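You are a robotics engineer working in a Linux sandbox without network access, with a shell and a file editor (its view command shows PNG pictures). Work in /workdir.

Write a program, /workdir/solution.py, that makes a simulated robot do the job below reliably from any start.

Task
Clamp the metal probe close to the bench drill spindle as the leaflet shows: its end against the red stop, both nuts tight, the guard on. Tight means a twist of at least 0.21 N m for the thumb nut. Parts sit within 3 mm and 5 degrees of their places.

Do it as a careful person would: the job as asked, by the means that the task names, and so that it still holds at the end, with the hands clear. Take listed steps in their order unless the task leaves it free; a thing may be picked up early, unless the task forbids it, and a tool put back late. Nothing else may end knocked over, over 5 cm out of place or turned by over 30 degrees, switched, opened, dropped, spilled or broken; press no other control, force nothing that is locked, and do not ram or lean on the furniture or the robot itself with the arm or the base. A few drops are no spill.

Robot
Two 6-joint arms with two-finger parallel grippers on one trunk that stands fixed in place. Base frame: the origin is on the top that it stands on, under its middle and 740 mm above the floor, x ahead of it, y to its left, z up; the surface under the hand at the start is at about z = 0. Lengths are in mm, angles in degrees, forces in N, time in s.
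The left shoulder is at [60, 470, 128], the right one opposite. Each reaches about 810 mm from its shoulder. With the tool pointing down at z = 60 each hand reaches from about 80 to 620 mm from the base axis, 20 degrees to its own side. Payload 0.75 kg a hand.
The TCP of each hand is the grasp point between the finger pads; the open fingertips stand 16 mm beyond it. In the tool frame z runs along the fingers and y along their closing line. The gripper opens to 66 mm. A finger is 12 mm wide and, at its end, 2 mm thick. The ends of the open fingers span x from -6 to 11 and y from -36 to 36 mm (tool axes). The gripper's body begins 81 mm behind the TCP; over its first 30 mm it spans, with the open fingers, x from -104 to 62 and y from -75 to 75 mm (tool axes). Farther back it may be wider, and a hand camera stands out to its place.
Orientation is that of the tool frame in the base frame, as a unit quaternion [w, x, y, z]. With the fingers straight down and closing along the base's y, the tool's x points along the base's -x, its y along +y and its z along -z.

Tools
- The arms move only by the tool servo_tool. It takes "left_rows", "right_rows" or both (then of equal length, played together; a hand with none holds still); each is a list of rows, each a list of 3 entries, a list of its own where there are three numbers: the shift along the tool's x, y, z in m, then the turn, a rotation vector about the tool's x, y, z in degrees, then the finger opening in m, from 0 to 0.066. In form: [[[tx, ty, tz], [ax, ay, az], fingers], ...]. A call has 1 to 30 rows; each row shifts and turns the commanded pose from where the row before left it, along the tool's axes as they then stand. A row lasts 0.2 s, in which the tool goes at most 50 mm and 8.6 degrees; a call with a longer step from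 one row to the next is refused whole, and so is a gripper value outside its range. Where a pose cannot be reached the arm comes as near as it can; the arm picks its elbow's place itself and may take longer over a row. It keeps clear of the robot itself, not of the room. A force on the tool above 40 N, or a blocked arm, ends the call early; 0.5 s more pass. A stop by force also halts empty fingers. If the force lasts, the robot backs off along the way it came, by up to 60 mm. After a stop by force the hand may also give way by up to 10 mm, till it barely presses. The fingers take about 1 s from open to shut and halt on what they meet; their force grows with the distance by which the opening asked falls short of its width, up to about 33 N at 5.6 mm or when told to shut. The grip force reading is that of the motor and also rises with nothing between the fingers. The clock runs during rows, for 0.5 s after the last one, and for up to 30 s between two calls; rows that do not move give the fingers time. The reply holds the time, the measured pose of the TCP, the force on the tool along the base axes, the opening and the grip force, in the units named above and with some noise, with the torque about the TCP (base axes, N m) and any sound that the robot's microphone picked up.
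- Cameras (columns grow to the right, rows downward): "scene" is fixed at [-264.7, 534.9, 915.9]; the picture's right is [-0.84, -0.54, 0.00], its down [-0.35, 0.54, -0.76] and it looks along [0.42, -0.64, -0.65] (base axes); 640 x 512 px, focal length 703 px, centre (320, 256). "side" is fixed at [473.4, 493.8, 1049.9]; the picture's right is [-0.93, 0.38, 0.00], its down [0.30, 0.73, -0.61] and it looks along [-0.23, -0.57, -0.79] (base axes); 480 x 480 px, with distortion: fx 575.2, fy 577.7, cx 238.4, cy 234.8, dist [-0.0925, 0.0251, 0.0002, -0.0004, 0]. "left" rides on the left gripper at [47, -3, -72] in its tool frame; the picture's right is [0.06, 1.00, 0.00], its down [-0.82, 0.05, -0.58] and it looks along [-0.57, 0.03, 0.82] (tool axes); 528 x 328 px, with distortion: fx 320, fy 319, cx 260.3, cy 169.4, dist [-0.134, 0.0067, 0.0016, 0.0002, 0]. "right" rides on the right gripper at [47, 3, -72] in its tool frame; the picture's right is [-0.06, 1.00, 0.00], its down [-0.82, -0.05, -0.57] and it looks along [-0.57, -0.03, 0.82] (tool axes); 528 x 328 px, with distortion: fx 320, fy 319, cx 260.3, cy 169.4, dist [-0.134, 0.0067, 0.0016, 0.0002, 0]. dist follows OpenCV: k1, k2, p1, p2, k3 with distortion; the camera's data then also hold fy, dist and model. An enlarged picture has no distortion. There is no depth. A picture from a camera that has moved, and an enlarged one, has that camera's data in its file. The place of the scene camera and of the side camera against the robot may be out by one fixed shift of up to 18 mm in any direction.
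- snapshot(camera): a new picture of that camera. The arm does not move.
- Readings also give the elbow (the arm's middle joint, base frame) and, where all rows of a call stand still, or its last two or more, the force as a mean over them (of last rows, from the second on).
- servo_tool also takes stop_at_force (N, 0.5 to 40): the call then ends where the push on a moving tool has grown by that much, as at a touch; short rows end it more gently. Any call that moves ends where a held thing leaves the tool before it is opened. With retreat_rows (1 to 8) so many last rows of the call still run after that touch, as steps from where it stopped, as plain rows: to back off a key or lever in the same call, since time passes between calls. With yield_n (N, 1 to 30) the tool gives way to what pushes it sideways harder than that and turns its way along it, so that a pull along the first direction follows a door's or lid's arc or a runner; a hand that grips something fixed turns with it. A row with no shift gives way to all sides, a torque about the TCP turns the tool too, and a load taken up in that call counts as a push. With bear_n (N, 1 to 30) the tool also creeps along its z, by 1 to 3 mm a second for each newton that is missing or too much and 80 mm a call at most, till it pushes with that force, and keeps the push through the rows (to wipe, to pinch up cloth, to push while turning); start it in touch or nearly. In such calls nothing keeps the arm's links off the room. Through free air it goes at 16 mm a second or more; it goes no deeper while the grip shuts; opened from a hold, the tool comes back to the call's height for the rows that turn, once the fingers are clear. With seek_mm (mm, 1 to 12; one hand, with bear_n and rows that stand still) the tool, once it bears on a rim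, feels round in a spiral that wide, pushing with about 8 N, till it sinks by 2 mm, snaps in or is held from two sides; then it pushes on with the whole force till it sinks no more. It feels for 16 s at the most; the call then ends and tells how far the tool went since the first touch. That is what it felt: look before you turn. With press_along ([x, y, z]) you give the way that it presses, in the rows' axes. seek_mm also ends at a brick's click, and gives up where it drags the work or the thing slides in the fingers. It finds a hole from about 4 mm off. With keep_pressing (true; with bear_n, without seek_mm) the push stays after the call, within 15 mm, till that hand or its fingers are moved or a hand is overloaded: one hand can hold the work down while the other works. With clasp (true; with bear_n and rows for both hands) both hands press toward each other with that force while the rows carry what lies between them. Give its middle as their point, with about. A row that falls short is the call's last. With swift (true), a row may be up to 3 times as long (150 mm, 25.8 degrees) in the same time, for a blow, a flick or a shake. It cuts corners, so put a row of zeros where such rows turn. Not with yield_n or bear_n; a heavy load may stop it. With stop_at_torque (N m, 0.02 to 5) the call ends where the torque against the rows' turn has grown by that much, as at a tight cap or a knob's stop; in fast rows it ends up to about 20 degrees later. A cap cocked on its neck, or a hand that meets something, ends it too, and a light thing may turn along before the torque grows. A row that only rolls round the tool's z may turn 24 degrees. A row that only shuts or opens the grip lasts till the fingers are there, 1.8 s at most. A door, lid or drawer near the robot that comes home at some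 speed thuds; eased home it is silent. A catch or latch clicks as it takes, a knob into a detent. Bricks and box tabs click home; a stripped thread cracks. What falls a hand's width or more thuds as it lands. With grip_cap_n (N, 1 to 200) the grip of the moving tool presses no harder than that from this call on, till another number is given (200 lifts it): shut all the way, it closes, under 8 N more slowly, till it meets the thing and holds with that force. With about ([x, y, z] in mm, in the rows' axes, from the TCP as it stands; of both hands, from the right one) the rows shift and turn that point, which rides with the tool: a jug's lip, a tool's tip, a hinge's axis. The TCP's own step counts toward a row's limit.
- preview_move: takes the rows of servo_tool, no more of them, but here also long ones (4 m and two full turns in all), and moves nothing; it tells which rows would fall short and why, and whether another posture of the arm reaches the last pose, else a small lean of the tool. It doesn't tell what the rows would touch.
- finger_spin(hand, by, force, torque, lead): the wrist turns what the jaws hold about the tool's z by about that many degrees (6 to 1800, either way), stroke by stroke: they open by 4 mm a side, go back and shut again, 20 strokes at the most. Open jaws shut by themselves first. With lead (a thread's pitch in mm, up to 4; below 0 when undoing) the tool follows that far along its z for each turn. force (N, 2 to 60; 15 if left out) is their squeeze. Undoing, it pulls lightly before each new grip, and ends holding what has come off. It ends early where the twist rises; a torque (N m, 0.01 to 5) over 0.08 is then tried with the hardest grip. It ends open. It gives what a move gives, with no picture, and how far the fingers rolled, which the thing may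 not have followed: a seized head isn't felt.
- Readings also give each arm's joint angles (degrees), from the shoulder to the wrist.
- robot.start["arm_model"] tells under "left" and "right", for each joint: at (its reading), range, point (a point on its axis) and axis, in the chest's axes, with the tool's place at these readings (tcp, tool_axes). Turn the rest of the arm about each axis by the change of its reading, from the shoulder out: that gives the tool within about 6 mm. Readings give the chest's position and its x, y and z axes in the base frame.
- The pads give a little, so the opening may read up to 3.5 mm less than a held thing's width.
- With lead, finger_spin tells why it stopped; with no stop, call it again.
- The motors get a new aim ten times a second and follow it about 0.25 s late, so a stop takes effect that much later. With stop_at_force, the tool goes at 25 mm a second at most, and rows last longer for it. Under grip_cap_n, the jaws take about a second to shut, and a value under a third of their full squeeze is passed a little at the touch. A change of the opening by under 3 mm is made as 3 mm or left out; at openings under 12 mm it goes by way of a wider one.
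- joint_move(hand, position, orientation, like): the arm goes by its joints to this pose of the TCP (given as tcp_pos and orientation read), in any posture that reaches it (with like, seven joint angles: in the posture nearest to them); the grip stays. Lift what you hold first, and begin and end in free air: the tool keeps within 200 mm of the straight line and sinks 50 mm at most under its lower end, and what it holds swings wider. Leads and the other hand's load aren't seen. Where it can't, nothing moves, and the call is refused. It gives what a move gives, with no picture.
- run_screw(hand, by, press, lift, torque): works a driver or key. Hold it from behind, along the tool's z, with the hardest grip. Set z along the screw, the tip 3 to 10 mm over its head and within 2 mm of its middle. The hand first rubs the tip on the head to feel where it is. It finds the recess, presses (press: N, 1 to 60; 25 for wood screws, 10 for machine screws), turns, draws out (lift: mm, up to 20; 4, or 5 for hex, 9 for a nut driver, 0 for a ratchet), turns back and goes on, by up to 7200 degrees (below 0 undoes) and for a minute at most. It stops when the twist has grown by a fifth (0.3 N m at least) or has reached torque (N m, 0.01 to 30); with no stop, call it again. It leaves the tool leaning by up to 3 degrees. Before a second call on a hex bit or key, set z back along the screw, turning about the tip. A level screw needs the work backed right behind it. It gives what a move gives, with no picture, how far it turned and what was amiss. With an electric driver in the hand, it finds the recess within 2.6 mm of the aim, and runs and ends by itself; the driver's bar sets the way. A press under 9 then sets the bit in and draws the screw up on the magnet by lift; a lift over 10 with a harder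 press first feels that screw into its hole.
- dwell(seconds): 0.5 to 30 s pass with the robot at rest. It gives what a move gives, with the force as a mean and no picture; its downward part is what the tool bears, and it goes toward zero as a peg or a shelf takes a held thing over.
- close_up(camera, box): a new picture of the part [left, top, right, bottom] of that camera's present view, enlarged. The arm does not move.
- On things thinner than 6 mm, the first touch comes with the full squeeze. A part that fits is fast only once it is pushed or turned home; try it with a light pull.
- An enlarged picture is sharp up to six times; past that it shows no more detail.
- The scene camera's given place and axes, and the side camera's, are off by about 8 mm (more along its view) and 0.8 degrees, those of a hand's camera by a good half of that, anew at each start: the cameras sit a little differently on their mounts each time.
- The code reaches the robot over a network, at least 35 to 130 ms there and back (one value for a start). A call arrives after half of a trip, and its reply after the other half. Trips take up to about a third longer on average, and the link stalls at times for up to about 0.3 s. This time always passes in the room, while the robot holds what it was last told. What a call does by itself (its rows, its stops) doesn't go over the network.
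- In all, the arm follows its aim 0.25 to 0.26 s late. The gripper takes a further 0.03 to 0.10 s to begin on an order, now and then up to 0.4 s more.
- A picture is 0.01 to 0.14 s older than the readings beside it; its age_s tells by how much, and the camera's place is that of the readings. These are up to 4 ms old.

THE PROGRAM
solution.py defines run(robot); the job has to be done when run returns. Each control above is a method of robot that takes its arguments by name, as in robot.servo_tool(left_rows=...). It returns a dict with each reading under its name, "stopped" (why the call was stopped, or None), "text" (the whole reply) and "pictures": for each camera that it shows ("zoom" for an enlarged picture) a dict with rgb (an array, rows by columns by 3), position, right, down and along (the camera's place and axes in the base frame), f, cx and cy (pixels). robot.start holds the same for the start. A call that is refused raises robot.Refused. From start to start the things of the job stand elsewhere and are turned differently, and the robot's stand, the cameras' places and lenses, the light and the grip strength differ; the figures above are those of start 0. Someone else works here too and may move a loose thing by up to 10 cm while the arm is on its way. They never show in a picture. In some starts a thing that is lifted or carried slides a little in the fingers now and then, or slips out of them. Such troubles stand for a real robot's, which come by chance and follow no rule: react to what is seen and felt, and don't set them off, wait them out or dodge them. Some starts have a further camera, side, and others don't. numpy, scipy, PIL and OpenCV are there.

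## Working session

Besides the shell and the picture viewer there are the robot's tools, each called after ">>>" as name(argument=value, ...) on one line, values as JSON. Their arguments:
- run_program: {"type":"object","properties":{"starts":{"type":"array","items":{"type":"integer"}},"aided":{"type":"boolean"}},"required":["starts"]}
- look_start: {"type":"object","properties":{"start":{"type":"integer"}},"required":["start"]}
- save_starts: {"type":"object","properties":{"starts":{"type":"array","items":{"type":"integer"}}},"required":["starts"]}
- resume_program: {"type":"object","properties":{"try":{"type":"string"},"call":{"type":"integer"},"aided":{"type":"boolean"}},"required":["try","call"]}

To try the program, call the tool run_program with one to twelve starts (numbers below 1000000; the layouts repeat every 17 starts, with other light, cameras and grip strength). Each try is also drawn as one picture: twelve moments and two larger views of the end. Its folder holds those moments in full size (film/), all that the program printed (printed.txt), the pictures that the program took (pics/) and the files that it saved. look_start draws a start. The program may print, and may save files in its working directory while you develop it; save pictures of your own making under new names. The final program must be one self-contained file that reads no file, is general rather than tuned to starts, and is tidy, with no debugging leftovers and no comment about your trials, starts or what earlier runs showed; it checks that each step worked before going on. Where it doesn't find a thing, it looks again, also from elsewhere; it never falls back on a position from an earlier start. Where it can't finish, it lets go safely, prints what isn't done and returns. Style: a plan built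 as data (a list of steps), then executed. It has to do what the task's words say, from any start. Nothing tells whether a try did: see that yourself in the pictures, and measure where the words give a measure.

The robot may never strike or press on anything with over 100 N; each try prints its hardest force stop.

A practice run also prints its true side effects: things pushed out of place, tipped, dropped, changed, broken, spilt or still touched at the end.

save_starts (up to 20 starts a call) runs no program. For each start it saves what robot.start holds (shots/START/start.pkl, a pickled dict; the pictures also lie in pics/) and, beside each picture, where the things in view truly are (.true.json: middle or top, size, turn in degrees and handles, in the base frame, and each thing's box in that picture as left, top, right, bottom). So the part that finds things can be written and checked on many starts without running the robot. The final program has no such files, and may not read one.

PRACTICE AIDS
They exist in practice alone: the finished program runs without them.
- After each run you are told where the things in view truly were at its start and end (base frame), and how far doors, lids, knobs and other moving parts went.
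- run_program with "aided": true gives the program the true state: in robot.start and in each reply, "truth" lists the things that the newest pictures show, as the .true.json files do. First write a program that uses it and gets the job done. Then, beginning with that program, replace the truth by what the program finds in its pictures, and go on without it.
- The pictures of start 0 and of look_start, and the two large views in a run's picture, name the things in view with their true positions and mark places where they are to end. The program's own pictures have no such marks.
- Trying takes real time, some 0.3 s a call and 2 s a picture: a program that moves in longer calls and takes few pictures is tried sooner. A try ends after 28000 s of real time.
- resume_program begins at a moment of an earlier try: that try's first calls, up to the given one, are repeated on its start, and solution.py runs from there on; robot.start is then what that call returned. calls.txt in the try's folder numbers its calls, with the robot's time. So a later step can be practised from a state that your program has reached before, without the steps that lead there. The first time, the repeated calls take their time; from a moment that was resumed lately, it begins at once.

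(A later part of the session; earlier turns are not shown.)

```bash
cd /workdir && cat src/90_job.py dev/hooks.py dev/x13.py dev/mk.sh
```

```text
# --------------------------------------------------------------------------- handling parts


class Fitter:
    """Takes parts up and puts them where they belong."""

    TRIES = 5

    def __init__(self, bench):
        self.bench, self.arm, self.room = bench, bench.arm, bench.room
        self.chooser = Chooser(bench)
        self.grasp, self.origin = None, None

    # ----- measuring

    def views_of(self, part):
        view = self.arm.look()
        return [view, self.arm.zoom(view, carry(part.pose, part.kind.shape.points))]

    def measure(self, part):
        """Fit a part that lies on the bench; tell how far it is from where it was thought to be."""
        doubt = [4, 4, 0.1, 0.1, 0.1, 8] if part.kind is PROBE else [4, 4, 0.7, 1, 1, 8]
        fit = best_fit(part.kind.shape, self.views_of(part), [part.pose], doubt, 2.5, self.room.bodies(part))
        moved_by = np.linalg.norm(carry(fit.pose, part.kind.middle) - part.middle)
        log('  measure', untwist(fit.pose), round(fit.score, 2), round(moved_by, 1))  #dev
        if fit.score < 0.4:
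            return np.inf
        part.pose = fit.pose
        return moved_by

    def range_probe(self, probe):
        """One view does not tell how high a thin rod lies: take two, side by side."""
        arm, here, views = self.arm, self.arm.bound_for, []
        for side in (-1, 1):
            arm.travel(raised(here, 25) @ shift(y=30 * side))
            views.append(arm.look())
        arm.travel(here)
        ray = probe.middle - probe.seen_from
        guesses = [shift(*ray * (level - probe.middle[2]) / ray[2]) @ probe.pose for level in range(2, 46, 6)]
        fit = best_fit(PROBE.shape, views, guesses, [5, 5, 5, 4, 4, 4], 3.0, self.room.bodies(probe, self.room.fixed.get('rest')))
        log('  ranged', fit.pose[:3, 3], 90 - tilt(fit.pose), round(fit.score, 2))  #dev
        if fit.score < 0.35:
            return np.inf
        along = fit.pose[:3, 2]
        level, across = fit.pose[2, 3], unit(np.cross(EZ, along))
        for usual in (PROBE_RADIUS, PROBE_RADIUS + PROBE.level):
            if abs(level - usual) < 2.5 and abs(along[2]) < 0.03:
                level, along = usual, along * [1, 1, 0]
        probe.pose = frame(np.c_[across, np.cross(along, across), along], (*fit.pose[:2, 3], level))
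        if level == PROBE_RADIUS + PROBE.level:
            self.room.fixed['rest'] = Solid.of(PROBE_REST, probe.pose, 5)
        return 0.0

    def measure_held(self):
        """Fit the part in the fingers; tell how far it has slid."""
        arm, part = self.arm, self.arm.held
        part.pose = arm.pose @ arm.in_hand
        views = self.views_of(part)
        tool = views[0].pose @ inv(arm.calibration.mount)
        for view in views:
            view.blockers = moved(finger_planes(round(arm.width + 2)), tool)
            view.pose = views[0].pose
        doubt = [3, 1, 0.05, 1, 0.02, 1] if part.kind is PROBE else [2, 1, 2, 1.5, 3, 1.5]
        guess, doubt = tool @ arm.in_hand, in_axes(doubt, arm.in_hand)
        fit = fit_shape(part.kind.shape, views, guess, doubt, 2.0)
        if fit.score < 0.55 and part.kind is not PROBE:
            slides = [tool @ shift(*TIP + (x, 0, z)) @ turn(y=pitch) @ shift(*-TIP) @ arm.in_hand
                      for x, z, pitch in itertools.product((-4, 0, 4), (0, 5), (-12, 0, 12))]
            fit = max((fit_shape(part.kind.shape, views, slid, doubt, 2.0) for slid in slides),
                      key=lambda fit: fit.score * fit.support)
        change = untwist(inv(guess) @ fit.pose)
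        log('  held', change, round(fit.score, 2), 'width', arm.width)  #dev
        self.bench.sight_plate(views[0])
        if fit.score < 0.3:
            return np.inf
        arm.in_hand, part.pose = inv(tool) @ fit.pose, fit.pose
        return np.linalg.norm(change[:3]) + 0.3 * np.linalg.norm(change[3:])

    # ----- taking up and putting down

    def pick(self, part, grasp, tool):
        arm, name = self.arm, part.kind.name
        arm.opening = FULL_OPENING
        arm.travel(back(tool, STANDOFF))
        before = part.pose
        if (self.range_probe(part) if part.kind is PROBE else self.measure(part)) > 12:
            self.bench.find_again(part)
            raise Trouble(f'the {name} is not where it was')
        tool = min(grasp.sides(part.kind, part.pose) or [tool], key=lambda side: np.abs(side - tool).sum())
        if self.chooser.space(grasp, part).ease([tool, back(tool, 20)]) < -4:
            raise Trouble(f'the {name} lies otherwise than it seemed to')
        arm.opening = grasp.opening
        arm.settle(back(tool, 22), tool[:3, 2], tolerance=min(1.5, (grasp.opening - grasp.width) / 6))
        before = part.pose
        if self.measure(part) > 3:
            arm.glide(back(tool, STANDOFF))
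            raise Trouble(f'the {name} has moved')
        tool = part.pose @ inv(before) @ tool
        arm.glide(tool, pace=4)
        log('  at grasp', untwist(inv(tool) @ arm.pose), carry(arm.pose, TIP))  #dev
        arm.grip(0)
        log('  gripped', arm.width, arm.reply['right_finger_force'], untwist(inv(tool) @ arm.pose))  #dev
        if abs(arm.width - grasp.width + 1) > 2.5:
            arm.grip(grasp.opening)
            arm.glide(back(tool, STANDOFF))
            raise Trouble(f'the fingers missed the {name}')
        part.pose = spun(part.pose, carry(inv(part.pose) @ tool, TIP), grasp.askew)
        arm.held, arm.in_hand, arm.held_width = part, inv(arm.pose) @ part.pose, arm.width
        self.grasp, self.origin = grasp._replace(askew=0), part.pose
        arm.glide(raised(tool, 40), pace=6)

    def release(self):
        """Let go, and draw the hand back."""
        arm = self.arm
        arm.held.pose, arm.held = arm.pose @ arm.in_hand, None
        arm.grip(self.grasp.opening)
        arm.glide(back(arm.bound_for, STANDOFF), pace=10)

    def set_down(self, pose):
        """Put the held part on the bench at this pose."""
        arm, part = self.arm, self.arm.held
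        tool = self.chooser.best_side(part, pose, self.grasp)[1]
        pose = tool @ inv(self.grasp.tool)
        arm.travel(raised(tool, HOVER))
        self.measure_held()
        flat = min((pose @ symmetry @ inv(arm.in_hand) for symmetry in part.kind.symmetries),
                   key=lambda side: np.abs(side - tool).sum())
        arm.glide(raised(flat, 6), raised(flat, -1), pace=4)
        self.release()

    def fetch(self, step):
        """Take up a part for a step, in a grasp with which it can be put in its place."""
        bench, chooser = self.bench, self.chooser
        bench.search(bench.plate[:3, 3], lambda: not bench.loose(step.kind))
        parts = bench.loose(step.kind)
        if not parts:
            raise Trouble(f'no {step.kind.name} is to be seen')
        endings = chooser.endings(step, parts[0])
        for _ in range(3):
            (_, grasp, tool), part = max(((chooser.direct(endings, part, part.pose), part) for part in parts),
                                         key=lambda option: option[0][0])
            if grasp is not None:
                log('direct', part.middle, grasp.lean, grasp.cost)  #dev
                return self.pick(part, grasp, tool)
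            detour = chooser.detour(endings, parts)
            if detour is None:
                break
            log('detour', detour[0].middle, detour[1].lean, detour[1].cost, detour[1].askew, untwist(detour[3]))  #dev
            self.pick(*detour[:3])
            self.set_down(detour[3])
        raise Trouble(f'there is no way to hold the {step.kind.name}')

    # ----- fitting

    def height(self, step):
        """How far the held part stands above its place."""
        return (self.arm.pose @ self.arm.in_hand)[2, 3] - (self.bench.plate @ step.goal)[2, 3]

    def line_up(self, step, tool=None):
        """Bring the held part to rest just over its pin; give the tool's pose with the part in its place."""
        arm, bench = self.arm, self.bench
        if tool is None:
            tool = self.chooser.place_side(step, arm.held, self.grasp._replace(tool=inv(arm.in_hand)))[1]
        place = inv(bench.plate) @ tool @ arm.in_hand
        arm.travel(raised(tool, step.rise + HOVER))
        slid = self.measure_held()
        for _ in range(3):
            tool = bench.plate @ place @ inv(arm.in_hand)
            if slid > (2.5 if step.kind is PROBE else 30) or self.chooser.space(self.grasp).ease([tool]) < -4:
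                self.set_down(self.origin)
                raise Trouble(f'the {step.kind.name} has slid too far in the fingers')
            arm.settle(raised(tool, step.rise + 4), -EZ, arm.in_hand[:3, 3])
            slid = self.measure_held()
            if slid < 0.9:
                break
        return tool

    def lower(self, step, tool, height, past):
        """Push the part down to a height, feeling round for the hole if it halts above; tell if it got past."""
        arm = self.arm
        arm.glide(raised(tool, height), pace=4)
        log('  down', height, round(self.height(step), 1), untwist(inv(tool) @ arm.pose), arm.reply['right_ft_force'])  #dev
        for radius in (1.2, 2.2, 3.2):
            if self.height(step) < past:
                return True
            arm.follow([shift(*radius * way) @ raised(tool, height) for way in [*ring(10), 0 * EX]])
            log('  wiggled', radius, round(self.height(step), 1), untwist(inv(tool) @ arm.pose), arm.reply['right_ft_force'])  #dev
        return self.height(step) < past

    def slide_on(self, step):
        arm = self.arm
        tool = self.line_up(step)
        for height, past in [*((entry - 11, entry - 5.5) for entry in step.entries), (-4, 2.5)]:
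            if not self.lower(step, tool, height, past):
                arm.glide(raised(tool, step.rise + HOVER))
                raise Trouble(f'the {step.kind.name} does not go onto its pin')
        arm.glide(tool)
        self.finish(step)

    def lay_in(self, step):
        arm, along = self.arm, self.bench.plate[:3, 1]
        tool = self.line_up(step._replace(goal=shift(y=1.8) @ step.goal))
        arm.glide(raised(tool, -2), pace=3)
        log('  down', untwist(inv(tool) @ arm.pose), arm.reply['right_ft_force'])  #dev
        if self.height(step) > 3 or self.measure_held() > 3:
            arm.glide(raised(tool, step.rise + HOVER))
            self.set_down(self.origin)
            raise Trouble('the probe does not go down into the grooves')
        arm.glide(shift(*-6 * along) @ raised(tool, -1), pace=1.5)
        log('  slid', untwist(inv(tool) @ arm.pose), arm.reply['right_ft_force'])  #dev
        self.finish(step)

    def finish(self, step):
        arm, part = self.arm, self.arm.held
        self.release()
        arm.grip(FULL_OPENING)
        goal = self.bench.plate @ step.goal
        doubt = [0.3, 0.1, 3, 0.1, 0.1, 0.1] if part.kind is PROBE else [2, 2, 2, 2, 2, 3]
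        near = min((goal @ symmetry for symmetry in part.kind.symmetries), key=lambda side: np.abs(side - part.pose).sum())
        fit = fit_shape(part.kind.shape, self.views_of(part), near, doubt, 2.0, self.room.bodies(part))
        log('  result', untwist(inv(near) @ fit.pose), round(fit.score, 2))  #dev
        part.pose, part.mounted = goal, True

    # ----- screwing

    def stroke(self, step):
        """The tool's pose at the start of the longest free clockwise stroke round a nut, and its angle."""
        arm, goal = self.arm, self.bench.plate @ step.goal
        space, axis = self.chooser.space(self.grasp), arm.in_hand[:3, 3]
        tools = [spun(goal @ inv(arm.in_hand), axis, -angle) for angle in range(0, 360, 5)]
        free = [space.ease([tool, raised(tool, step.rise + 4)]) > 3 for tool in tools]
        best = (0, None)
        for first in range(len(tools)):
            count = 0
            while count < 33 and free[first + count - len(tools)] and free[first + count + 1 - len(tools)]:
                count += 1
            best = max(best, (count, tools[first]), key=lambda option: option[0])
        return best[1], 5 * best[0]

    def screw_on(self, step):
        arm = self.arm
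        tool, angle = self.stroke(step)
        log('  stroke', angle, arm.chain.joints(tool))  #dev
        tool = self.line_up(step, tool)
        axis = arm.in_hand[:3, 3]
        arm.glide(raised(tool, step.rise - 7), pace=3)
        log('  on tip', round(self.height(step), 1), untwist(inv(tool) @ arm.pose), arm.reply['right_ft_force'])  #dev
        height = self.height(step)
        nut, arm.held = arm.held, None
        for count in range(DEV.get('strokes', 80)):
            angles = np.linspace(0, angle, int(angle / 8) + 2)
            arm.opening = 0.0
            press = 5 if count < 3 else 1
            stopped = arm.follow([arm.bound_for] + [raised(spun(tool, axis, -a), height - press) for a in angles[1:]], stop_at_torque=0.3)
            log('  turned', count, arm.reply['clock'], round(height, 1), round(self.height(step), 1), arm.width, arm.reply['right_wrist_torque'], arm.reply['right_ft_force'], stopped, arm.reply['text'].split('chest position')[1][120:])  #dev
            at = np.clip(angle / 2 + wrap(heading(tool @ inv(arm.pose)) - angle / 2), 0, angle)
            height = min(height, self.height(step) + 0.5) if count < 3 else height - 1.25 * angle / 360
            arm.opening = self.grasp.opening
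            arm.play([arm.aim])
            arm.follow([raised(spun(tool, axis, -a), height) for a in [*np.linspace(at, 0, int(at / 20) + 2)[1:], 0]], swift=True)
            if count % 4 == 0 or stopped:
                nut.pose = raised(self.bench.plate @ step.goal, height)
                views = self.views_of(nut)
                fit = fit_shape(NUT.shape, views, nut.pose, [1, 1, 3, 2, 2, 1], 2.0, self.room.bodies(nut))
                log('  nut', untwist(inv(self.bench.plate @ step.goal) @ fit.pose), round(fit.score, 2), truth(arm, 'thumb nut'))  #dev
                height = (inv(self.bench.plate @ step.goal) @ fit.pose)[2, 3] if fit.score > 0.4 else height
            height = max(height, -0.5)
            if stopped:
                DEV['stops'] = DEV.get('stops', 0) + 1
                if DEV['stops'] % 3 == 0:
                    break
        arm.glide(back(arm.bound_for, STANDOFF), pace=10)
        nut.pose, nut.mounted = self.bench.plate @ step.goal, True

    def do(self, step):
        """Carry a step out, and try again where it goes wrong."""
        for tries_left in reversed(range(self.TRIES)):
            try:
                if self.arm.slipped:
                    part, self.arm.held = self.arm.held, None
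                    part.pose = self.arm.pose @ self.arm.in_hand
                    self.arm.grip(FULL_OPENING)
                    self.bench.find_again(part)
                if self.arm.held is None:
                    self.fetch(step)
                return step.action(self, step)
            except Trouble as trouble:
                log('TROUBLE', trouble)  #dev
                if not tries_left:
                    raise


# --------------------------------------------------------------------------- the job


class Step(NamedTuple):
    title: str
    action: Callable
    kind: Kind
    goal: np.ndarray  # the part's pose on the plate
    entries: tuple  # the heights over its place at which the part meets its pins
    lean: float = 35.0  # the lean of the hand that shows the part best

    @property
    def rise(self):
        return self.entries[0]


def on_studs(title, action, kind, level, pins):
    return [Step(f'{title} {which}', action, kind, shift(STUD_X, y, level), tuple(top - level for top in pins))
            for which, y in zip(('by the drill', 'by the end stop'), STUD_YS)]


PLAN = [
    *on_studs('the cradle', Fitter.slide_on, CRADLE, 0.0, (STUD_HEIGHT, GUIDE_HEIGHT)),
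    Step('the end stop', Fitter.slide_on, STOP, shift(PROBE_X, STOP_Y), (STOP_PIN_HEIGHT,), lean=0.0),
    Step('the probe', Fitter.lay_in, PROBE, shift(PROBE_X, STOP_Y + STOP_RADIUS + PROBE_HALF, 23.3) @ ON_SIDE, (16,), 10.0),
    *on_studs('the strap', Fitter.slide_on, STRAP, 25.3, (STUD_HEIGHT, GUIDE_HEIGHT)),
    *on_studs('the collar', Fitter.slide_on, COLLAR, 35.0, (STUD_HEIGHT,)),
    *on_studs('the thumb nut', Fitter.screw_on, NUT, 44.0, (STUD_HEIGHT,)),
    Step('the guard', Fitter.slide_on, GUARD, shift(GUARD_X, GUARD_Y), (GUARD_PIN_HEIGHT,), lean=45.0),
]


def run(robot):
    bench = Bench(robot)
    fitter = Fitter(bench)
    first = load_state(bench)  #dev
    try:
        if first is None:  #dev
            bench.survey()  #dev
        for step in PLAN:
            number = [other is step for other in PLAN].index(True)  #dev
            if number < (first or 0) or number not in wanted_steps(robot): continue  #dev
            save_state(bench, number)  #dev
            if number >= DEV['until']: return  #dev
            log('=====', step.title)  #dev
            fitter.do(step)
        save_state(bench, 11)  #dev
    except Trouble as trouble:
        print('Not done:', trouble)
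import pickle, time, copy
np.set_printoptions(precision=2, suppress=True, linewidth=220)
DEV = {'dumps': [], 'last': '', 'states': {}, 'calls': 0, 'state': None, 'until': 99, 't0': time.time()}
def log(*a):
    DEV['last'] = ' '.join(str(x) for x in a)[:60]
    print(*a)
class Counted:
    def __init__(self, robot):
        self._r = robot
        self.start = DEV['state']['start'] if DEV['state'] else robot.start
        self.Refused = robot.Refused
    def __getattr__(self, name):
        f = getattr(self._r, name)
        def g(*a, **k):
            DEV['calls'] += 1
            r = f(*a, **k)
            if isinstance(r, dict) and r.get('truth'): DEV['truth'] = r['truth']
            return r
        return g
def dump(view, tool, arm):
    room = arm.room
    pic = {k: v for k, v in view.picture.items()}
    pic['rgb'] = cv2.imencode('.jpg', np.asarray(pic['rgb'], np.uint8)[..., ::-1], [cv2.IMWRITE_JPEG_QUALITY, 97, cv2.IMWRITE_JPEG_SAMPLING_FACTOR, cv2.IMWRITE_JPEG_SAMPLING_FACTOR_444])[1]
    DEV['dumps'].append(dict(pic=pic, pose=view.pose, tool=tool, width=arm.width, tag=DEV['last'], clock=arm.reply['clock'],
        plate=arm.calibration.plate, held=arm.held and arm.held.kind.name, in_hand=arm.in_hand, mount=arm.calibration.mount,
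        fixed={k: v.pose for k, v in room.fixed.items()},
        parts=[(p.kind.name, p.pose, p.mounted, p is arm.held) for p in room.parts]))
    print('      #%d' % (len(DEV['dumps']) - 1), end=' ')
def truth(arm, name):
    t = DEV.get('truth') or []
    return [{k: v for k, v in x.items() if k not in ('name', 'size', 'box', 'foot_top_z')} for x in t if isinstance(x, dict) and x.get('name') == name and x['centre'][2] > 30] or str(t)[:300]
def wanted_steps(robot):
    return range(11)
def light(reply):
    out = {k: v for k, v in reply.items() if k != 'pictures'}
    out['pictures'] = {c: {k: v for k, v in p.items() if k != 'rgb'} for c, p in (reply.get('pictures') or {}).items()}
    return out
def save_state(bench, key):
    arm, room = bench.arm, bench.room
    DEV['states'][key] = copy.deepcopy(dict(calls=DEV['calls'], start=light(bench.arm.robot.start), key=key,
        arm={k: getattr(arm, k) for k in ('aim', 'opening', 'goal', 'sag', 'drag', 'in_hand')}, reply=light(arm.reply),
        values=arm.calibration.values, sights=arm.calibration.sights, floor=room.floor,
        fixed={k: (v.points.astype(np.float32), v.bodies, v.pose) for k, v in room.fixed.items()},
        parts=[(KINDS.index(p.kind), p.pose, p.merit, p.mounted, p is arm.held) for p in room.parts]))
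    print('\n===== state', key, 'call', DEV['calls'], 'clock', arm.reply['clock'], 'real', round(time.time() - DEV['t0']), 'cpu', round(time.process_time()))
def load_state(bench):
    s = DEV['state']
    if not s:
        return None
    arm, room = bench.arm, bench.room
    for k, v in s['arm'].items(): setattr(arm, k, v)
    arm.reply = s['reply']; DEV['calls'] = s['calls']
    arm.calibration.values, arm.calibration.sights, room.floor = s['values'], s['sights'], s['floor']
    room.fixed = {k: Solid(*v) for k, v in s['fixed'].items()}
    for k, pose, merit, mounted, held in s['parts']:
        p = Part(KINDS[k], pose, merit); p.mounted = mounted; room.parts.append(p)
        if held: arm.held = p
    return s['key']
def save_dumps():
    pickle.dump(DEV['dumps'], open('dumps.pkl', 'wb'))
    pickle.dump(DEV['states'], open('states.pkl', 'wb'))
    print('\n' + ' ' * 3000)
_run = run
def run(robot):
    try:
        _run(Counted(robot))
    except Exception:
        import traceback; print(traceback.format_exc())
    finally:
        save_dumps()
TCPS = {1:(285.4,-305.9),2:(269.4,-320.6),3:(287.9,-303.9),6:(311.0,-384.8),8:(315.6,-473.6),9:(289.9,-301.9),12:(289.0,-451.5),13:(291.6,-300.7),14:(276.7,-377.6)}
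PLANS = {1:[1,5,7,9], 9:[0,4,6,8], 2:[1,5,7,9], 3:[0,1,2,3,10], 13:[0,1,2,3,4], 8:[0,4,6,8], 12:[2,10,0,1,3], 14:[1,5,7,9], 6:[1,5,7,9]}
def which(robot):
    p = np.array(robot.start['right_tcp_pos'][:2])
    return min(TCPS, key=lambda s: np.linalg.norm(p - TCPS[s]))
def spin_on(self, step):
    arm = self.arm
    tool = self.line_up(step)
    arm.glide(raised(tool, step.rise - 7), pace=3)
    log('  on tip', round(self.height(step), 1), untwist(inv(tool) @ arm.pose), arm.reply['right_ft_force'])
    nut, arm.held = arm.held, None
    stops = 0
    for k in range(12):
        arm.reply = arm.robot.finger_spin(hand='right', by=360 if k < 2 else 1080, lead=1.25, torque=0.3)
        log('  spin', k, arm.reply['clock'], round(self.height(step), 1), untwist(inv(tool) @ arm.pose), arm.reply['stopped'], '|', arm.reply['text'][:330], '|', arm.reply['text'].split('chest position')[-1][100:])
        stop = arm.reply['stopped']
        nut.pose = raised(self.bench.plate @ step.goal, self.height(step))
        views = self.views_of(nut)
        fit = fit_shape(NUT.shape, views, nut.pose, [1, 1, 3, 2, 2, 1], 2.0, self.room.bodies(nut))
        log('  nut', untwist(inv(self.bench.plate @ step.goal) @ fit.pose), round(fit.score, 2), truth(arm, 'thumb nut'))
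        stops += bool(stop) or (inv(self.bench.plate @ step.goal) @ fit.pose)[2, 3] < 1
        if stops >= 2: break
    arm.aim, arm.goal = arm.read(), arm.readings
    arm.opening = 45
    arm.glide(back(arm.bound_for, STANDOFF), pace=10)
    nut.pose, nut.mounted = self.bench.plate @ step.goal, True
_grasps = grasps
def _run(robot):
    global grasps
    s = which(robot)
    log('start', s)
    if s in (2, 14):
        PLAN[9] = PLAN[9]._replace(action=spin_on, lean=0.0)
        grasps = lambda kind: [g._replace(tool=g.tool @ shift(x=3.3)) for g in _grasps(kind) if g.lean == 0] if kind is NUT else _grasps(kind)
    bench = Bench(robot)
    fitter = Fitter(bench)
    bench.survey()
    for n in PLANS[s]:
        step = PLAN[n]
        save_state(bench, n)
        log('=====', step.title)
        if fitter.arm.reply['clock'] > 620: break
        try:
            fitter.do(step)
        except Trouble as t:
            log('FAILED', t)
            if fitter.arm.held is not None: fitter.set_down(fitter.origin)
    save_state(bench, 11)
DEV['strokes'] = 45
Fitter.TRIES = 3
#!/bin/bash
cd /workdir
if [ "$1" = final ]; then cat src/[0-9]*.py | grep -v '#dev$' > solution.py
elif [ -z "$1" ]; then cat src/[0-9]*.py dev/hooks.py > solution.py
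else cat src/[0-9]*.py dev/hooks.py "$@" > solution.py; fi
python3 -m py_compile solution.py && echo built $(wc -l < solution.py)
```

```bash
cd /workdir && cat dev/mock.py dev/lib.py dev/p1.py dev/sh.py dev/resume.py; ls runs
```

```text
"""logic test of solution.py with ideal sight and crude physics: mock.py LAYOUT [seed] [troubles]"""
import sys, json, glob, pickle, time, os, importlib.util
import numpy as np
spec = importlib.util.spec_from_file_location('S', os.environ.get('SOL', '/workdir/solution.py')); S = importlib.util.module_from_spec(spec); spec.loader.exec_module(S)
globals().update({k: v for k, v in vars(S).items() if not k.startswith('__')})
NAMES = {'probe cradle': CRADLE, 'strap clamp': STRAP, 'clamp collar': COLLAR, 'thumb nut': NUT, 'end stop': STOP, 'spark guard': GUARD, 'short metal probe': PROBE}
INFO = np.diag([100, 100, 30, 300, 300, 300.])
class World:
    class Refused(Exception): pass
    def __init__(w, s, seed=0, troubles=''):
        w.rng = np.random.default_rng(seed); w.troubles = troubles
        T = {}
        for f in glob.glob('/workdir/shots/%d/pics/*.true.json' % s):
            for t in json.load(open(f))['things']: T[(t['name'], tuple(t['centre']))] = t
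        w.start = pickle.load(open('/workdir/shots/%d/start.pkl' % s, 'rb'))
        w.plate = shift(330, -212, 16); w.parts = []; w.fixed = {}
        x, y, a = json.load(open('/workdir/dev/leaflets.json'))[str(s)]; w.leaflet = shift(x - 3, y) @ turn(z=a)
        for t in T.values():
            k = NAMES.get(t['name'])
            if not k: continue
            p = shift(*t['centre'][:2], k.level) @ turn(z=t['yaw'] + 90) @ k.rests[0]
            if k is not PROBE: p = p @ shift(*-k.middle * [1, 1, 0])
            w.parts.append(Part(k, p, 1.0))
            if k is PROBE: w.fixed['rest'] = Solid.of(PROBE_REST, p, 5)
        w.fixed['plate'] = Solid.of([cylinder(*b) for b in DRILL + PINS] + [corners((*-PLATE_HALF, -PLATE_HEIGHT), (*PLATE_HALF, 0))], w.plate, 6)
        w.fixed['leaflet'] = Solid.of(LEAFLET, w.leaflet, 14)
        w.chain = Chain(w.start['arm_model']['right'], np.array(w.start['chest position']))
        q = w.start['right_orientation']; w.aim = frame(Rotation.from_quat([*q[1:], q[0]]).as_matrix(), w.start['right_tcp_pos'])
        w.q = w.chain.joints(w.aim); w.width = 66.; w.clock = 0.; w.held = None; w.calls = 0; w.pics = 0
        w.mount = inv(w.aim) @ camera_pose(w.start['pictures']['right']); w.cpu = time.process_time(); w.worst = 99; w.tight = {}
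    @property
    def tool(w): return w.chain.links(w.q)[-1]
    def reply(w, stopped=None, pictures=None):
        now = time.process_time(); w.clock += 0.1; w.calls += 1
        r = dict(w.start); t = w.tool; q = Rotation.from_matrix(t[:3, :3]).as_quat()
        r.update(clock=round(w.clock, 1), stopped=stopped, text='chest position' + ' ' * 200, right_tcp_pos=t[:3, 3].tolist(), right_orientation=[q[3], *q[:3]],
                 right_gripper_width=w.width, right_finger_force=30. if w.held else 0., pictures=pictures or {}, right_wrist_torque=[0, 0, getattr(w, 'torque', 0)])
        return r
    def stud(w, part):
        p = (inv(w.plate) @ part.pose)[:3, 3]
        return next((y for y in STUD_YS if part.kind is NUT and np.hypot(p[0] - STUD_X, p[1] - y) < 2.5 and p[2] < STUD_HEIGHT), None)
    def fingers(w, want):
        if w.held and want > w.width + 1:
            part, w.held = w.held[0], None
            if w.stud(part) is None:
                local = inv(w.plate) @ part.pose
                goals = [w.plate @ st.goal @ sym for st in PLAN if st.kind is part.kind for sym in part.kind.symmetries]
                near = min(goals, key=lambda g: np.abs(g - part.pose).sum())
                if np.linalg.norm((near - part.pose)[:2, 3]) < 7 and (near - part.pose)[2, 3] > -30: part.pose = near
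                else: w.land(part)
        if not w.held and want < w.width:
            for part in w.parts:
                local = carry(inv(w.tool) @ part.pose, part.kind.cloud)
                inside = local[(np.abs(local[:, 0] - 3) < 12) & (local[:, 2] < 18.5) & (local[:, 2] > -20) & (np.abs(local[:, 1]) < w.width / 2 + 1)]
                if len(inside) > 3 and want < 60.5:
                    pinches = part.kind.pinches
                    if not part.kind.round:
                        pin = max(pinches, key=lambda p: abs(part.pose[:3, :3] @ p.closing @ w.tool[:3, 1]))
                        c = part.pose[:3, :3] @ pin.closing; c = c * np.sign(c @ w.tool[:3, 1])
                        at = carry(part.pose, pin.point); part.pose = shift(*at) @ align(c, w.tool[:3, 1]) @ shift(*-at) @ part.pose
                    else: pin = pinches[0]
                    if want > pin.width: continue
                    if w.stud(part) is None: part.pose = shift(*-carry(inv(w.tool) @ part.pose, pin.point)[1] * w.tool[:3, 1]) @ part.pose
                    w.held, w.width = (part, inv(w.tool) @ part.pose), pin.width - 0.8
                    break
        if not w.held: w.width = want
    def land(w, part):
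        best = max(part.kind.rests, key=lambda r: r[2, :3] @ part.pose[2, :3])
        at = part.middle; part.pose = shift(*at) @ align(part.pose[:3, :3] @ best[2, :3], EZ) @ shift(*-at) @ part.pose
        on = (np.abs(carry(inv(w.plate), at)[:2]) < PLATE_HALF).all()
        part.pose = shift(z=16 * on - carry(part.pose, part.kind.shape.points)[:, 2].min()) @ part.pose
    def servo_tool(w, right_rows, swift=False, stop_at_torque=None, **options):
        assert 1 <= len(right_rows) <= 30
        k = 3 if swift else 1; stopped = None; w.torque = 0
        for t, r, f in right_rows:
            assert np.linalg.norm(t) <= 0.05 * k and np.linalg.norm(r) <= 8.6 * k and 0 <= f <= 0.066, (t, r, f)
            w.aim = w.aim @ twist(np.r_[np.array(t) * 1000, r]); w.clock += 0.2
            q = w.chain.joints(w.aim)
            if q is None or w.chain.slack(w.aim) < -1: print('MOCK: limit', q)
            if q is None: continue
            if not np.any(t) and not np.any(r): w.clock += min(abs(f * 1000 - w.width) / 66, 0 if w.held and f * 1000 < w.width else 1)
            before = w.tool
            w.q = np.clip(w.q, q - Arm.FRICTION, q + Arm.FRICTION); w.fingers(f * 1000)
            if w.held:
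                part = w.held[0]; y = w.stud(part)
                if y is None: part.pose = w.tool @ w.held[1]
                else:
                    h = (inv(w.plate) @ part.pose)[2, 3] if y in w.tight else 61.
                    h += 1.25 * heading(w.tool @ inv(before)) / 360; w.tight[y] = h < 44
                    part.pose = w.plate @ shift(STUD_X, y, max(h, 44))
                    w.q = w.chain.joints(shift(z=(part.pose - w.tool @ w.held[1])[2, 3]) @ w.tool)
                    if h < 44:
                        w.torque = 0.5
                        if stop_at_torque: stopped = 'torque'; w.aim = w.tool; break
                if 's' in w.troubles and y is None and w.rng.random() < 0.002 and w.tool[2, 3] > 50:
                    print('MOCK: drop', part.kind.name, part.middle); w.held = None; w.width = f * 1000; w.land(part); stopped = 'left the tool'; w.aim = w.tool; break
            elif 'm' in w.troubles and w.rng.random() < 0.002:
                part = w.parts[w.rng.integers(len(w.parts))]
                if part.middle[2] < 30 and not (np.abs(carry(inv(w.plate), part.middle)[:2]) < PLATE_HALF).all() and part.kind is not PROBE:
                    pose = shift(*w.rng.uniform(-70, 70, 2)) @ spun(part.pose, part.kind.middle, w.rng.uniform(-30, 30))
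                    others = np.vstack([carry(o.pose, o.points) for o in [*w.parts, *w.fixed.values()] if o is not part])
                    if cKDTree(others).query(carry(pose, part.points))[0].min() > 10 and np.hypot(pose[0, 3] - 60, pose[1, 3] + 470) > 150:
                        print('MOCK: move', part.kind.name, part.middle, carry(pose, part.kind.middle)); part.pose = pose
            pts = np.vstack([carry(o.pose, o.points) for o in [*w.parts, *w.fixed.values()] if not (isinstance(o, Part) and np.linalg.norm(o.middle - carry(w.tool, TIP)) < 45)])
            pts = pts[np.linalg.norm(pts - carry(w.tool, (0, 0, -80)), axis=1) < 200]
            g = min(gap(BODY_PLANES, w.tool, pts), gap(finger_planes(round(w.width)), w.tool, pts) + 2)
            if g < 1.5: print('MOCK: near', round(g, 1), carry(w.tool, TIP).round())
            w.worst = min(w.worst, g)
        w.clock += 0.5
        return w.reply(stopped)
    def picture(w):
        p = dict(w.start['pictures']['right']); c = w.tool @ w.mount; w.pics += 1
        p.update(position=c[:3, 3], right=c[:3, 0], down=c[:3, 1], along=c[:3, 2]); return p
    def snapshot(w, camera): return w.reply(pictures={camera: w.picture()})
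    def close_up(w, camera, box): return w.reply(pictures={'zoom': w.picture()})
    def dwell(w, seconds): w.clock += seconds; return w.reply()
    def finger_spin(w, **k): return w.reply()
    def preview_move(w, **k): return dict(w.reply(), text='every row is in reach')
def patch(w):
    def fit_shape(shape, views, guess, doubt, reach=4., blockers=(), start=None):
        if shape is PLATE: return Fit(w.plate, .8, 500, INFO)
        kind = next((k for k in KINDS if k.shape is shape), None)
        if kind is None: return Fit(np.eye(4), .8, 500, INFO)
        poses = [p.pose @ sym for p in w.parts if p.kind is kind for sym in kind.symmetries]
        pose = min(poses, key=lambda p: np.abs(carry(p, kind.cloud[::10]) - carry(guess, kind.cloud[::10])).mean())
        if kind.round: pose = pose @ turn(z=heading(inv(pose) @ guess))
        if np.linalg.norm(carry(pose, kind.middle) - carry(guess, kind.middle)) > 3 * reach + 4 or not views[0].shows(carry(pose, kind.cloud)).any(): return Fit(guess, .1, 10, INFO)
        return Fit(pose, .8, 300, INFO)
    def find_parts(view, kinds, blockers, level=0.):
        return [(1.2, p.kind, p.pose) for p in w.parts if p.kind in kinds and not (w.held and w.held[0] is p) and view.shows(carry(p.pose, p.kind.painted) + EZ, blockers).mean() > 0.7
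                and abs(carry(p.pose, p.kind.shape.points)[:, 2].min() - max(level, p.kind.level)) < (30 if p.kind is PROBE else 3)]
    S.fit_shape, S.find_parts = fit_shape, find_parts
    S.find_plate = lambda view: Fit(w.plate, .8 * view.shows(w.plate[None, :3, 3])[0], 500, INFO)
    S.find_leaflet = lambda *a: w.leaflet
    S.dump = lambda *a: None; S.save_dumps = lambda: None
if __name__ == '__main__':
    os.chdir('/tmp'); w = World(int(sys.argv[1]), *([int(sys.argv[2])] + sys.argv[3:] if sys.argv[2:] else [])); patch(w)
    S.run(w)
    done = [min(np.linalg.norm(p.pose[:3, 3] - (w.plate @ st.goal)[:3, 3]) for p in w.parts if p.kind is st.kind) < 1 for st in PLAN]
    print('RESULT', sys.argv[1:], ''.join('+' if d else '-' for d in done), 'clock', round(w.clock), 'calls', w.calls, 'pics', w.pics, 'cpu', round(time.process_time()), 'worst gap', round(w.worst, 1))
from scipy.optimize import least_squares
import glob,os,sys,pickle,json
_here='/workdir/dev'
for _f in sorted(glob.glob(_here+'/../src/[0-9]*.py')): exec(compile(open(_f).read(),_f,'exec'))
from PIL import Image
np.set_printoptions(precision=2, suppress=True, linewidth=200)
def campose(p): return frame(np.array([p['right'],p['down'],p['along']]).T,p['position'])
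def toolpose(r,h='right'):
    q=r[h+'_orientation']; return frame(Rotation.from_quat([*q[1:],q[0]]).as_matrix(),r[h+'_tcp_pos'])
def overlay(view,items,k=2,rot=True,blockers=(),gain=1.0):
    im=cv2.resize(np.clip(255*(view.rgb/255)**(1/gain),0,255).astype(np.uint8),None,fx=k,fy=k,interpolation=cv2.INTER_CUBIC)
    for shape,pose in items:
        e=Edges(view,shape,pose,1.0,blockers)
        if not len(e.points): continue
        m,t=e.match(pose,0.3)
        for p,tt,w in zip(e.pixels,t,e.weight):
            c=(0,255,0) if tt>0.3*w else (255,0,255)
            cv2.circle(im,tuple(int(round(x*16)) for x in ((p+.5)*k-.5)),12,c,-1,cv2.LINE_AA,4)
    return im[::-1,::-1] if rot else im
def mont(ims,nc,out='/workdir/pics/m.png'):
    ims=list(ims); h=max(i.shape[0] for i in ims); w=max(i.shape[1] for i in ims)
    M=np.zeros((h*((len(ims)+nc-1)//nc),w*nc,3),np.uint8)
    for k,i in enumerate(ims): M[k//nc*h:k//nc*h+i.shape[0],k%nc*w:k%nc*w+i.shape[1]]=i
    Image.fromarray(M).save(out)
def load(run):
    run=glob.glob('/workdir/runs/'+run+'*')[0]
    D=pickle.load(open(run+'/dumps.pkl','rb'))
    for d in D:
        if d['pic']['rgb'].ndim<3: d['pic']['rgb']=cv2.imdecode(d['pic']['rgb'],1)[...,::-1].copy()
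    return D
KIND={k.name:k for k in KINDS}
def viewof(d): return View(d['pic'],d['pose'],moved(finger_planes(round(d['width'])),d['tool']))
class FakeRobot:
    def __init__(s,start): s.start=start
def bench_of(run,key):
    s=pickle.load(open(glob.glob('/workdir/runs/'+run+'*')[0]+'/states.pkl','rb'))[key]
    b=Bench(FakeRobot(s['start'])); arm,room=b.arm,b.room
    for k,v in s['arm'].items(): setattr(arm,k,v)
    arm.reply=s['reply']; arm.calibration.values,arm.calibration.sights,room.floor=s['values'],s['sights'],s['floor']
    room.fixed={k:Solid(*v) for k,v in s['fixed'].items()}
    for k,pose,merit,mounted,held in s['parts']:
        p=Part(KINDS[k],pose,merit); p.mounted=mounted; room.parts.append(p)
    return b
def log(*a): print(*a)
def dump(*a): pass
"""offline planning over the 17 layouts, from truth"""
exec(open('/workdir/dev/lib.py').read())
import time
NAMES={'probe cradle':CRADLE,'strap clamp':STRAP,'clamp collar':COLLAR,'thumb nut':NUT,'end stop':STOP,'spark guard':GUARD,'short metal probe':PROBE}
def layout(s):
    T={}
    for f in glob.glob('/workdir/shots/%d/pics/*.true.json'%s):
        d=json.load(open(f)); d=d if isinstance(d,list) else d['things']
        for t in d: T[(t['name'],tuple(t['centre']))]=t
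    b=bench_of('011',0); b.room.parts=[]
    b.room.fixed['foot']=Bench(b.arm.robot).room.fixed['foot']
    b.room.fixed['plate'].pose=shift(330,-212,16)
    x,y,a=json.load(open('/workdir/dev/leaflets.json'))[str(s)]; b.room.fixed['leaflet'].pose=shift(x-3,y)@turn(z=a)
    for t in T.values():
        k=NAMES.get(t['name'])
        if not k: continue
        yaw=t['yaw']+90
        p=shift(*t['centre'][:2],k.level)@turn(z=yaw)@k.rests[0]
        if k is not PROBE: p=p@shift(*-k.middle*[1,1,0])
        b.room.parts.append(Part(k,p,1.0))
        if k is PROBE: b.room.fixed['rest']=Solid.of(PROBE_REST,p,5)
    return b
if __name__=='__main__':
  for s in map(int,sys.argv[1:]):
    b=layout(s); ch=Chooser(b); out=[]
    for n,step in enumerate(PLAN):
        t=time.time(); parts=b.loose(step.kind)
        if not parts: out.append('%d:none'%n); continue
        E=ch.endings(step,parts[0]); txt=''
        for _ in range(3):
            (m,g,tool),part=max(((ch.direct(E,p,p.pose),p) for p in parts),key=lambda o:o[0][0])
            if g is not None: txt+='L%d/c%d/m%.0f'%(g.lean,g.cost,m); break
            d=ch.detour(E,parts)
            if d is None: txt+='FAIL'; break
            txt+='[%s L%d c%d a%d > %s %d]'%(d[0].middle[:2].round(),d[1].lean,d[1].cost,d[1].askew,d[3][:2,3].round(),heading(d[3])); d[0].pose=d[3]
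        part.pose,part.mounted=b.plate@step.goal,True
        out.append('%d:%s(%.0fs)'%(n,txt,time.time()-t))
    print(s,' '.join(out),flush=True)
"""usage: sh.py RUN n n n ... (n: picture numbers; suffix r = raw) -> pics/m.png"""
exec(open('/workdir/dev/lib.py').read())
D=load(sys.argv[1]); ims=[]
for a in sys.argv[2:]:
    raw=a.endswith('r'); i=int(a.rstrip('r')); d=D[i]; v=viewof(d)
    nxt=D[min(i+(1 if 'dist' not in d['pic'] else 2),len(D)-1)]
    items=[] if raw else [(PLATE,d['plate'])]+[(KIND[n].shape,p) for n,p,m,h in d['parts']]
    k=min(1.0,700/v.size[0]) if v.size[0]>600 else 700/v.size[0]
    im=overlay(v,items,k=k,gain=1.3).copy()
    cv2.putText(im,'#%d'%i,(5,18),0,0.6,(255,255,0),2); ims.append(im)
mont(ims,2)
"""usage: resume.py RUN KEY [UNTIL] [extra.py] -> builds solution.py that goes on from that state"""
import sys, pickle, base64, zlib, subprocess, glob
run = glob.glob('/workdir/runs/' + sys.argv[1] + '*')[0]
s = pickle.load(open(run + '/states.pkl', 'rb'))[int(sys.argv[2])]
open('/tmp/state.py', 'w').write("import base64, zlib\nDEV['state'] = pickle.loads(zlib.decompress(base64.b64decode(%r)))\nDEV['until'] = %s\n" % (base64.b64encode(zlib.compress(pickle.dumps(s))), sys.argv[3] if len(sys.argv) > 3 else 99))
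subprocess.run(['/workdir/dev/mk.sh', '/tmp/state.py', *sys.argv[4:]])
print('try', run.split('/')[-1], 'call', s['calls'])
002_start0
003_start0
004_start0
005_start0
006_start0
007_start0
008_start1
008_start2
008_start3
008_start4
009_start1
010_start1
011_start1
012_start1
013_start1
013_start12
013_start13
013_start14
013_start2
013_start3
013_start8
013_start9
```

View /workdir/start0/pics/000_side.png

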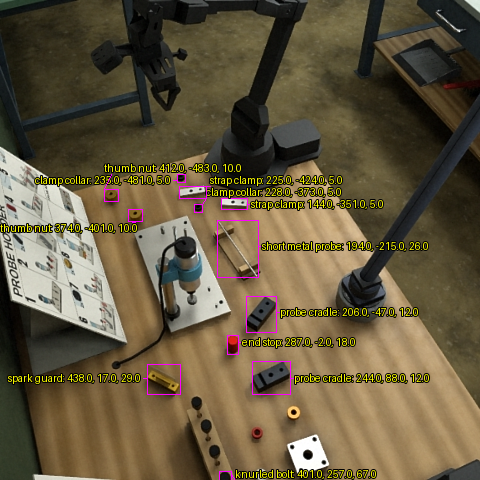

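```bash
cd /workdir && grep -n -A42 '===== the probe' runs/013_start3/printed.txt | cut -c1-200
```

```text
99:===== the probe
100-direct [ 204.04 -186.29   25.52] 10 0.0
101-      #56       #57   ranged [ 204.04 -182.62   14.65] 0.04957066461309978 0.51
102-TROUBLE the probe lies otherwise than it seemed to
103-direct [ 204.04 -182.62   14.65] 10 6.0
104-      #58       #59   ranged [ 204.   -185.85   20.23] 0.34490817111667127 0.58
105-  settle 0 [ 0.8  -1.25 -0.26] 0.16 [-0.02 -0.31  0.16  0.27 -0.32 -0.41]
106-      #60       #61   measure [ 204.58 -184.8    20.23   13.45 -120.15 -120.86] 0.54 1.2
107-  at grasp [ 1.56 -0.99  0.94 -0.09  0.01 -0.08] [ 202.84 -172.72   18.86]
108-  gripped 2.5 33.1 [ 1.5  -1.49  1.3   0.09 -0.14 -0.07]
109-      #62       #63   held [-0.91 -0.12  0.68  0.   -0.02  0.  ] 0.7 width 2.5
110-  plate [-0.06 -0.8  -0.1  -0.04 -0.21  0.01] 0.84 47
111-  settle 0 [-0.32 -0.35 -0.31] 0.18 [-0.05 -0.07 -0.06  0.26 -0.21 -0.33]
112-      #64       #65   held [-0.01 -0.05  0.26  0.   -0.04  0.  ] 0.76 width 2.5
113-  plate [-0.07 -0.34 -0.32  0.09 -0.21 -0.  ] 0.82 46
114-  down [-0.77  0.75  1.62 -0.06  0.26 -0.23] [1.0, 0.2, 4.5]
115-      #66       #67   held [-0.06  0.18 -1.07  0.    0.13  0.  ] 0.73 width 2.5
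116-  plate [ 0.34 -0.12 -0.54 -0.13  0.1  -0.24] 0.7 35
117-  slid [-5.68  0.57  2.28  0.39  0.07  0.29] [6.9, 5.1, -3.7]
118-      #68       #69   result [-0.07 -0.01 -0.64  0.   -0.04  0.  ] 0.65
119-
120-===== state 10 call 165 clock 283.5 real 553 cpu 42
121-===== the guard
122-direct [422.23  -0.82  29.02] 40 0.0
123-      #70       #71   measure [422.7   -0.98  -0.22  -0.5    0.38 166.9 ] 0.63 0.4
124-  settle 0 [ 0.19 -0.2  -0.21] 0.22 [ 0.02 -0.51  0.38  0.06 -0.4  -0.11]
125-      #72       #73   measure [422.76  -1.08  -0.36  -1.09   0.4  167.01] 0.59 0.2
126-  at grasp [ 1.82 -0.05 -1.29  0.27 -0.16 -0.08] [424.48  -1.3    7.26]
127-  gripped 61.2 32.3 [ 2.16 -0.86 -0.62  0.34  0.2  -0.16]
128-      #74       #75   held [-0.6  -0.92 -2.92 -0.29 -0.25  0.42] 0.63 width 61.2
129-  plate [ 0.36 -0.5  -0.02 -0.38 -0.21  0.01] 0.63 77
130-  settle 0 [ 0.22 -1.63 -0.16] 0.18 [ 0.12 -0.34  0.12  0.11 -0.16  0.01]
131-  settle 1 [-0.96  0.2   0.04] 0.32 [ 0.16 -0.24 -0.09  0.22 -0.14 -0.2 ]
132-  settle 2 [ 0.32 -1.22  0.05] 0.09 [ 0.05 -0.29  0.03  0.04 -0.36  0.05]
133-  settle 3 [-0.45 -0.27  1.58] 0.13 [ 0.1  -0.21 -0.14  0.15 -0.34 -0.06]
134-      #76       #77   held [-0.02 -0.   -0.02 -0.01 -0.08 -0.02] 0.61 width 61.2
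135-  plate [ 0.26 -0.57 -0.25 -0.29 -0.19 -0.02] 0.69 67
136-  down 1.0 0.8 [ 0.8   0.5  -0.42 -0.08 -0.07  0.1 ] [-0.7, 1.1, 5.0]
137-  down -4 -0.5 [-0.03  0.39  0.62 -0.04  0.02 -0.01] [-4.4, -2.5, 10.5]
138-      #78       #79   result [-1.31  0.18 -1.44  0.57  2.65 -0.37] 0.53
139-
140-===== state 11 call 192 clock 330.6 real 651 cpu 45
141-
```

```bash
cd /workdir && python3 dev/sh.py 013_start3 56r 57r 61r 62r 64r 65r 68r 69r
```

```text
(no output)
```

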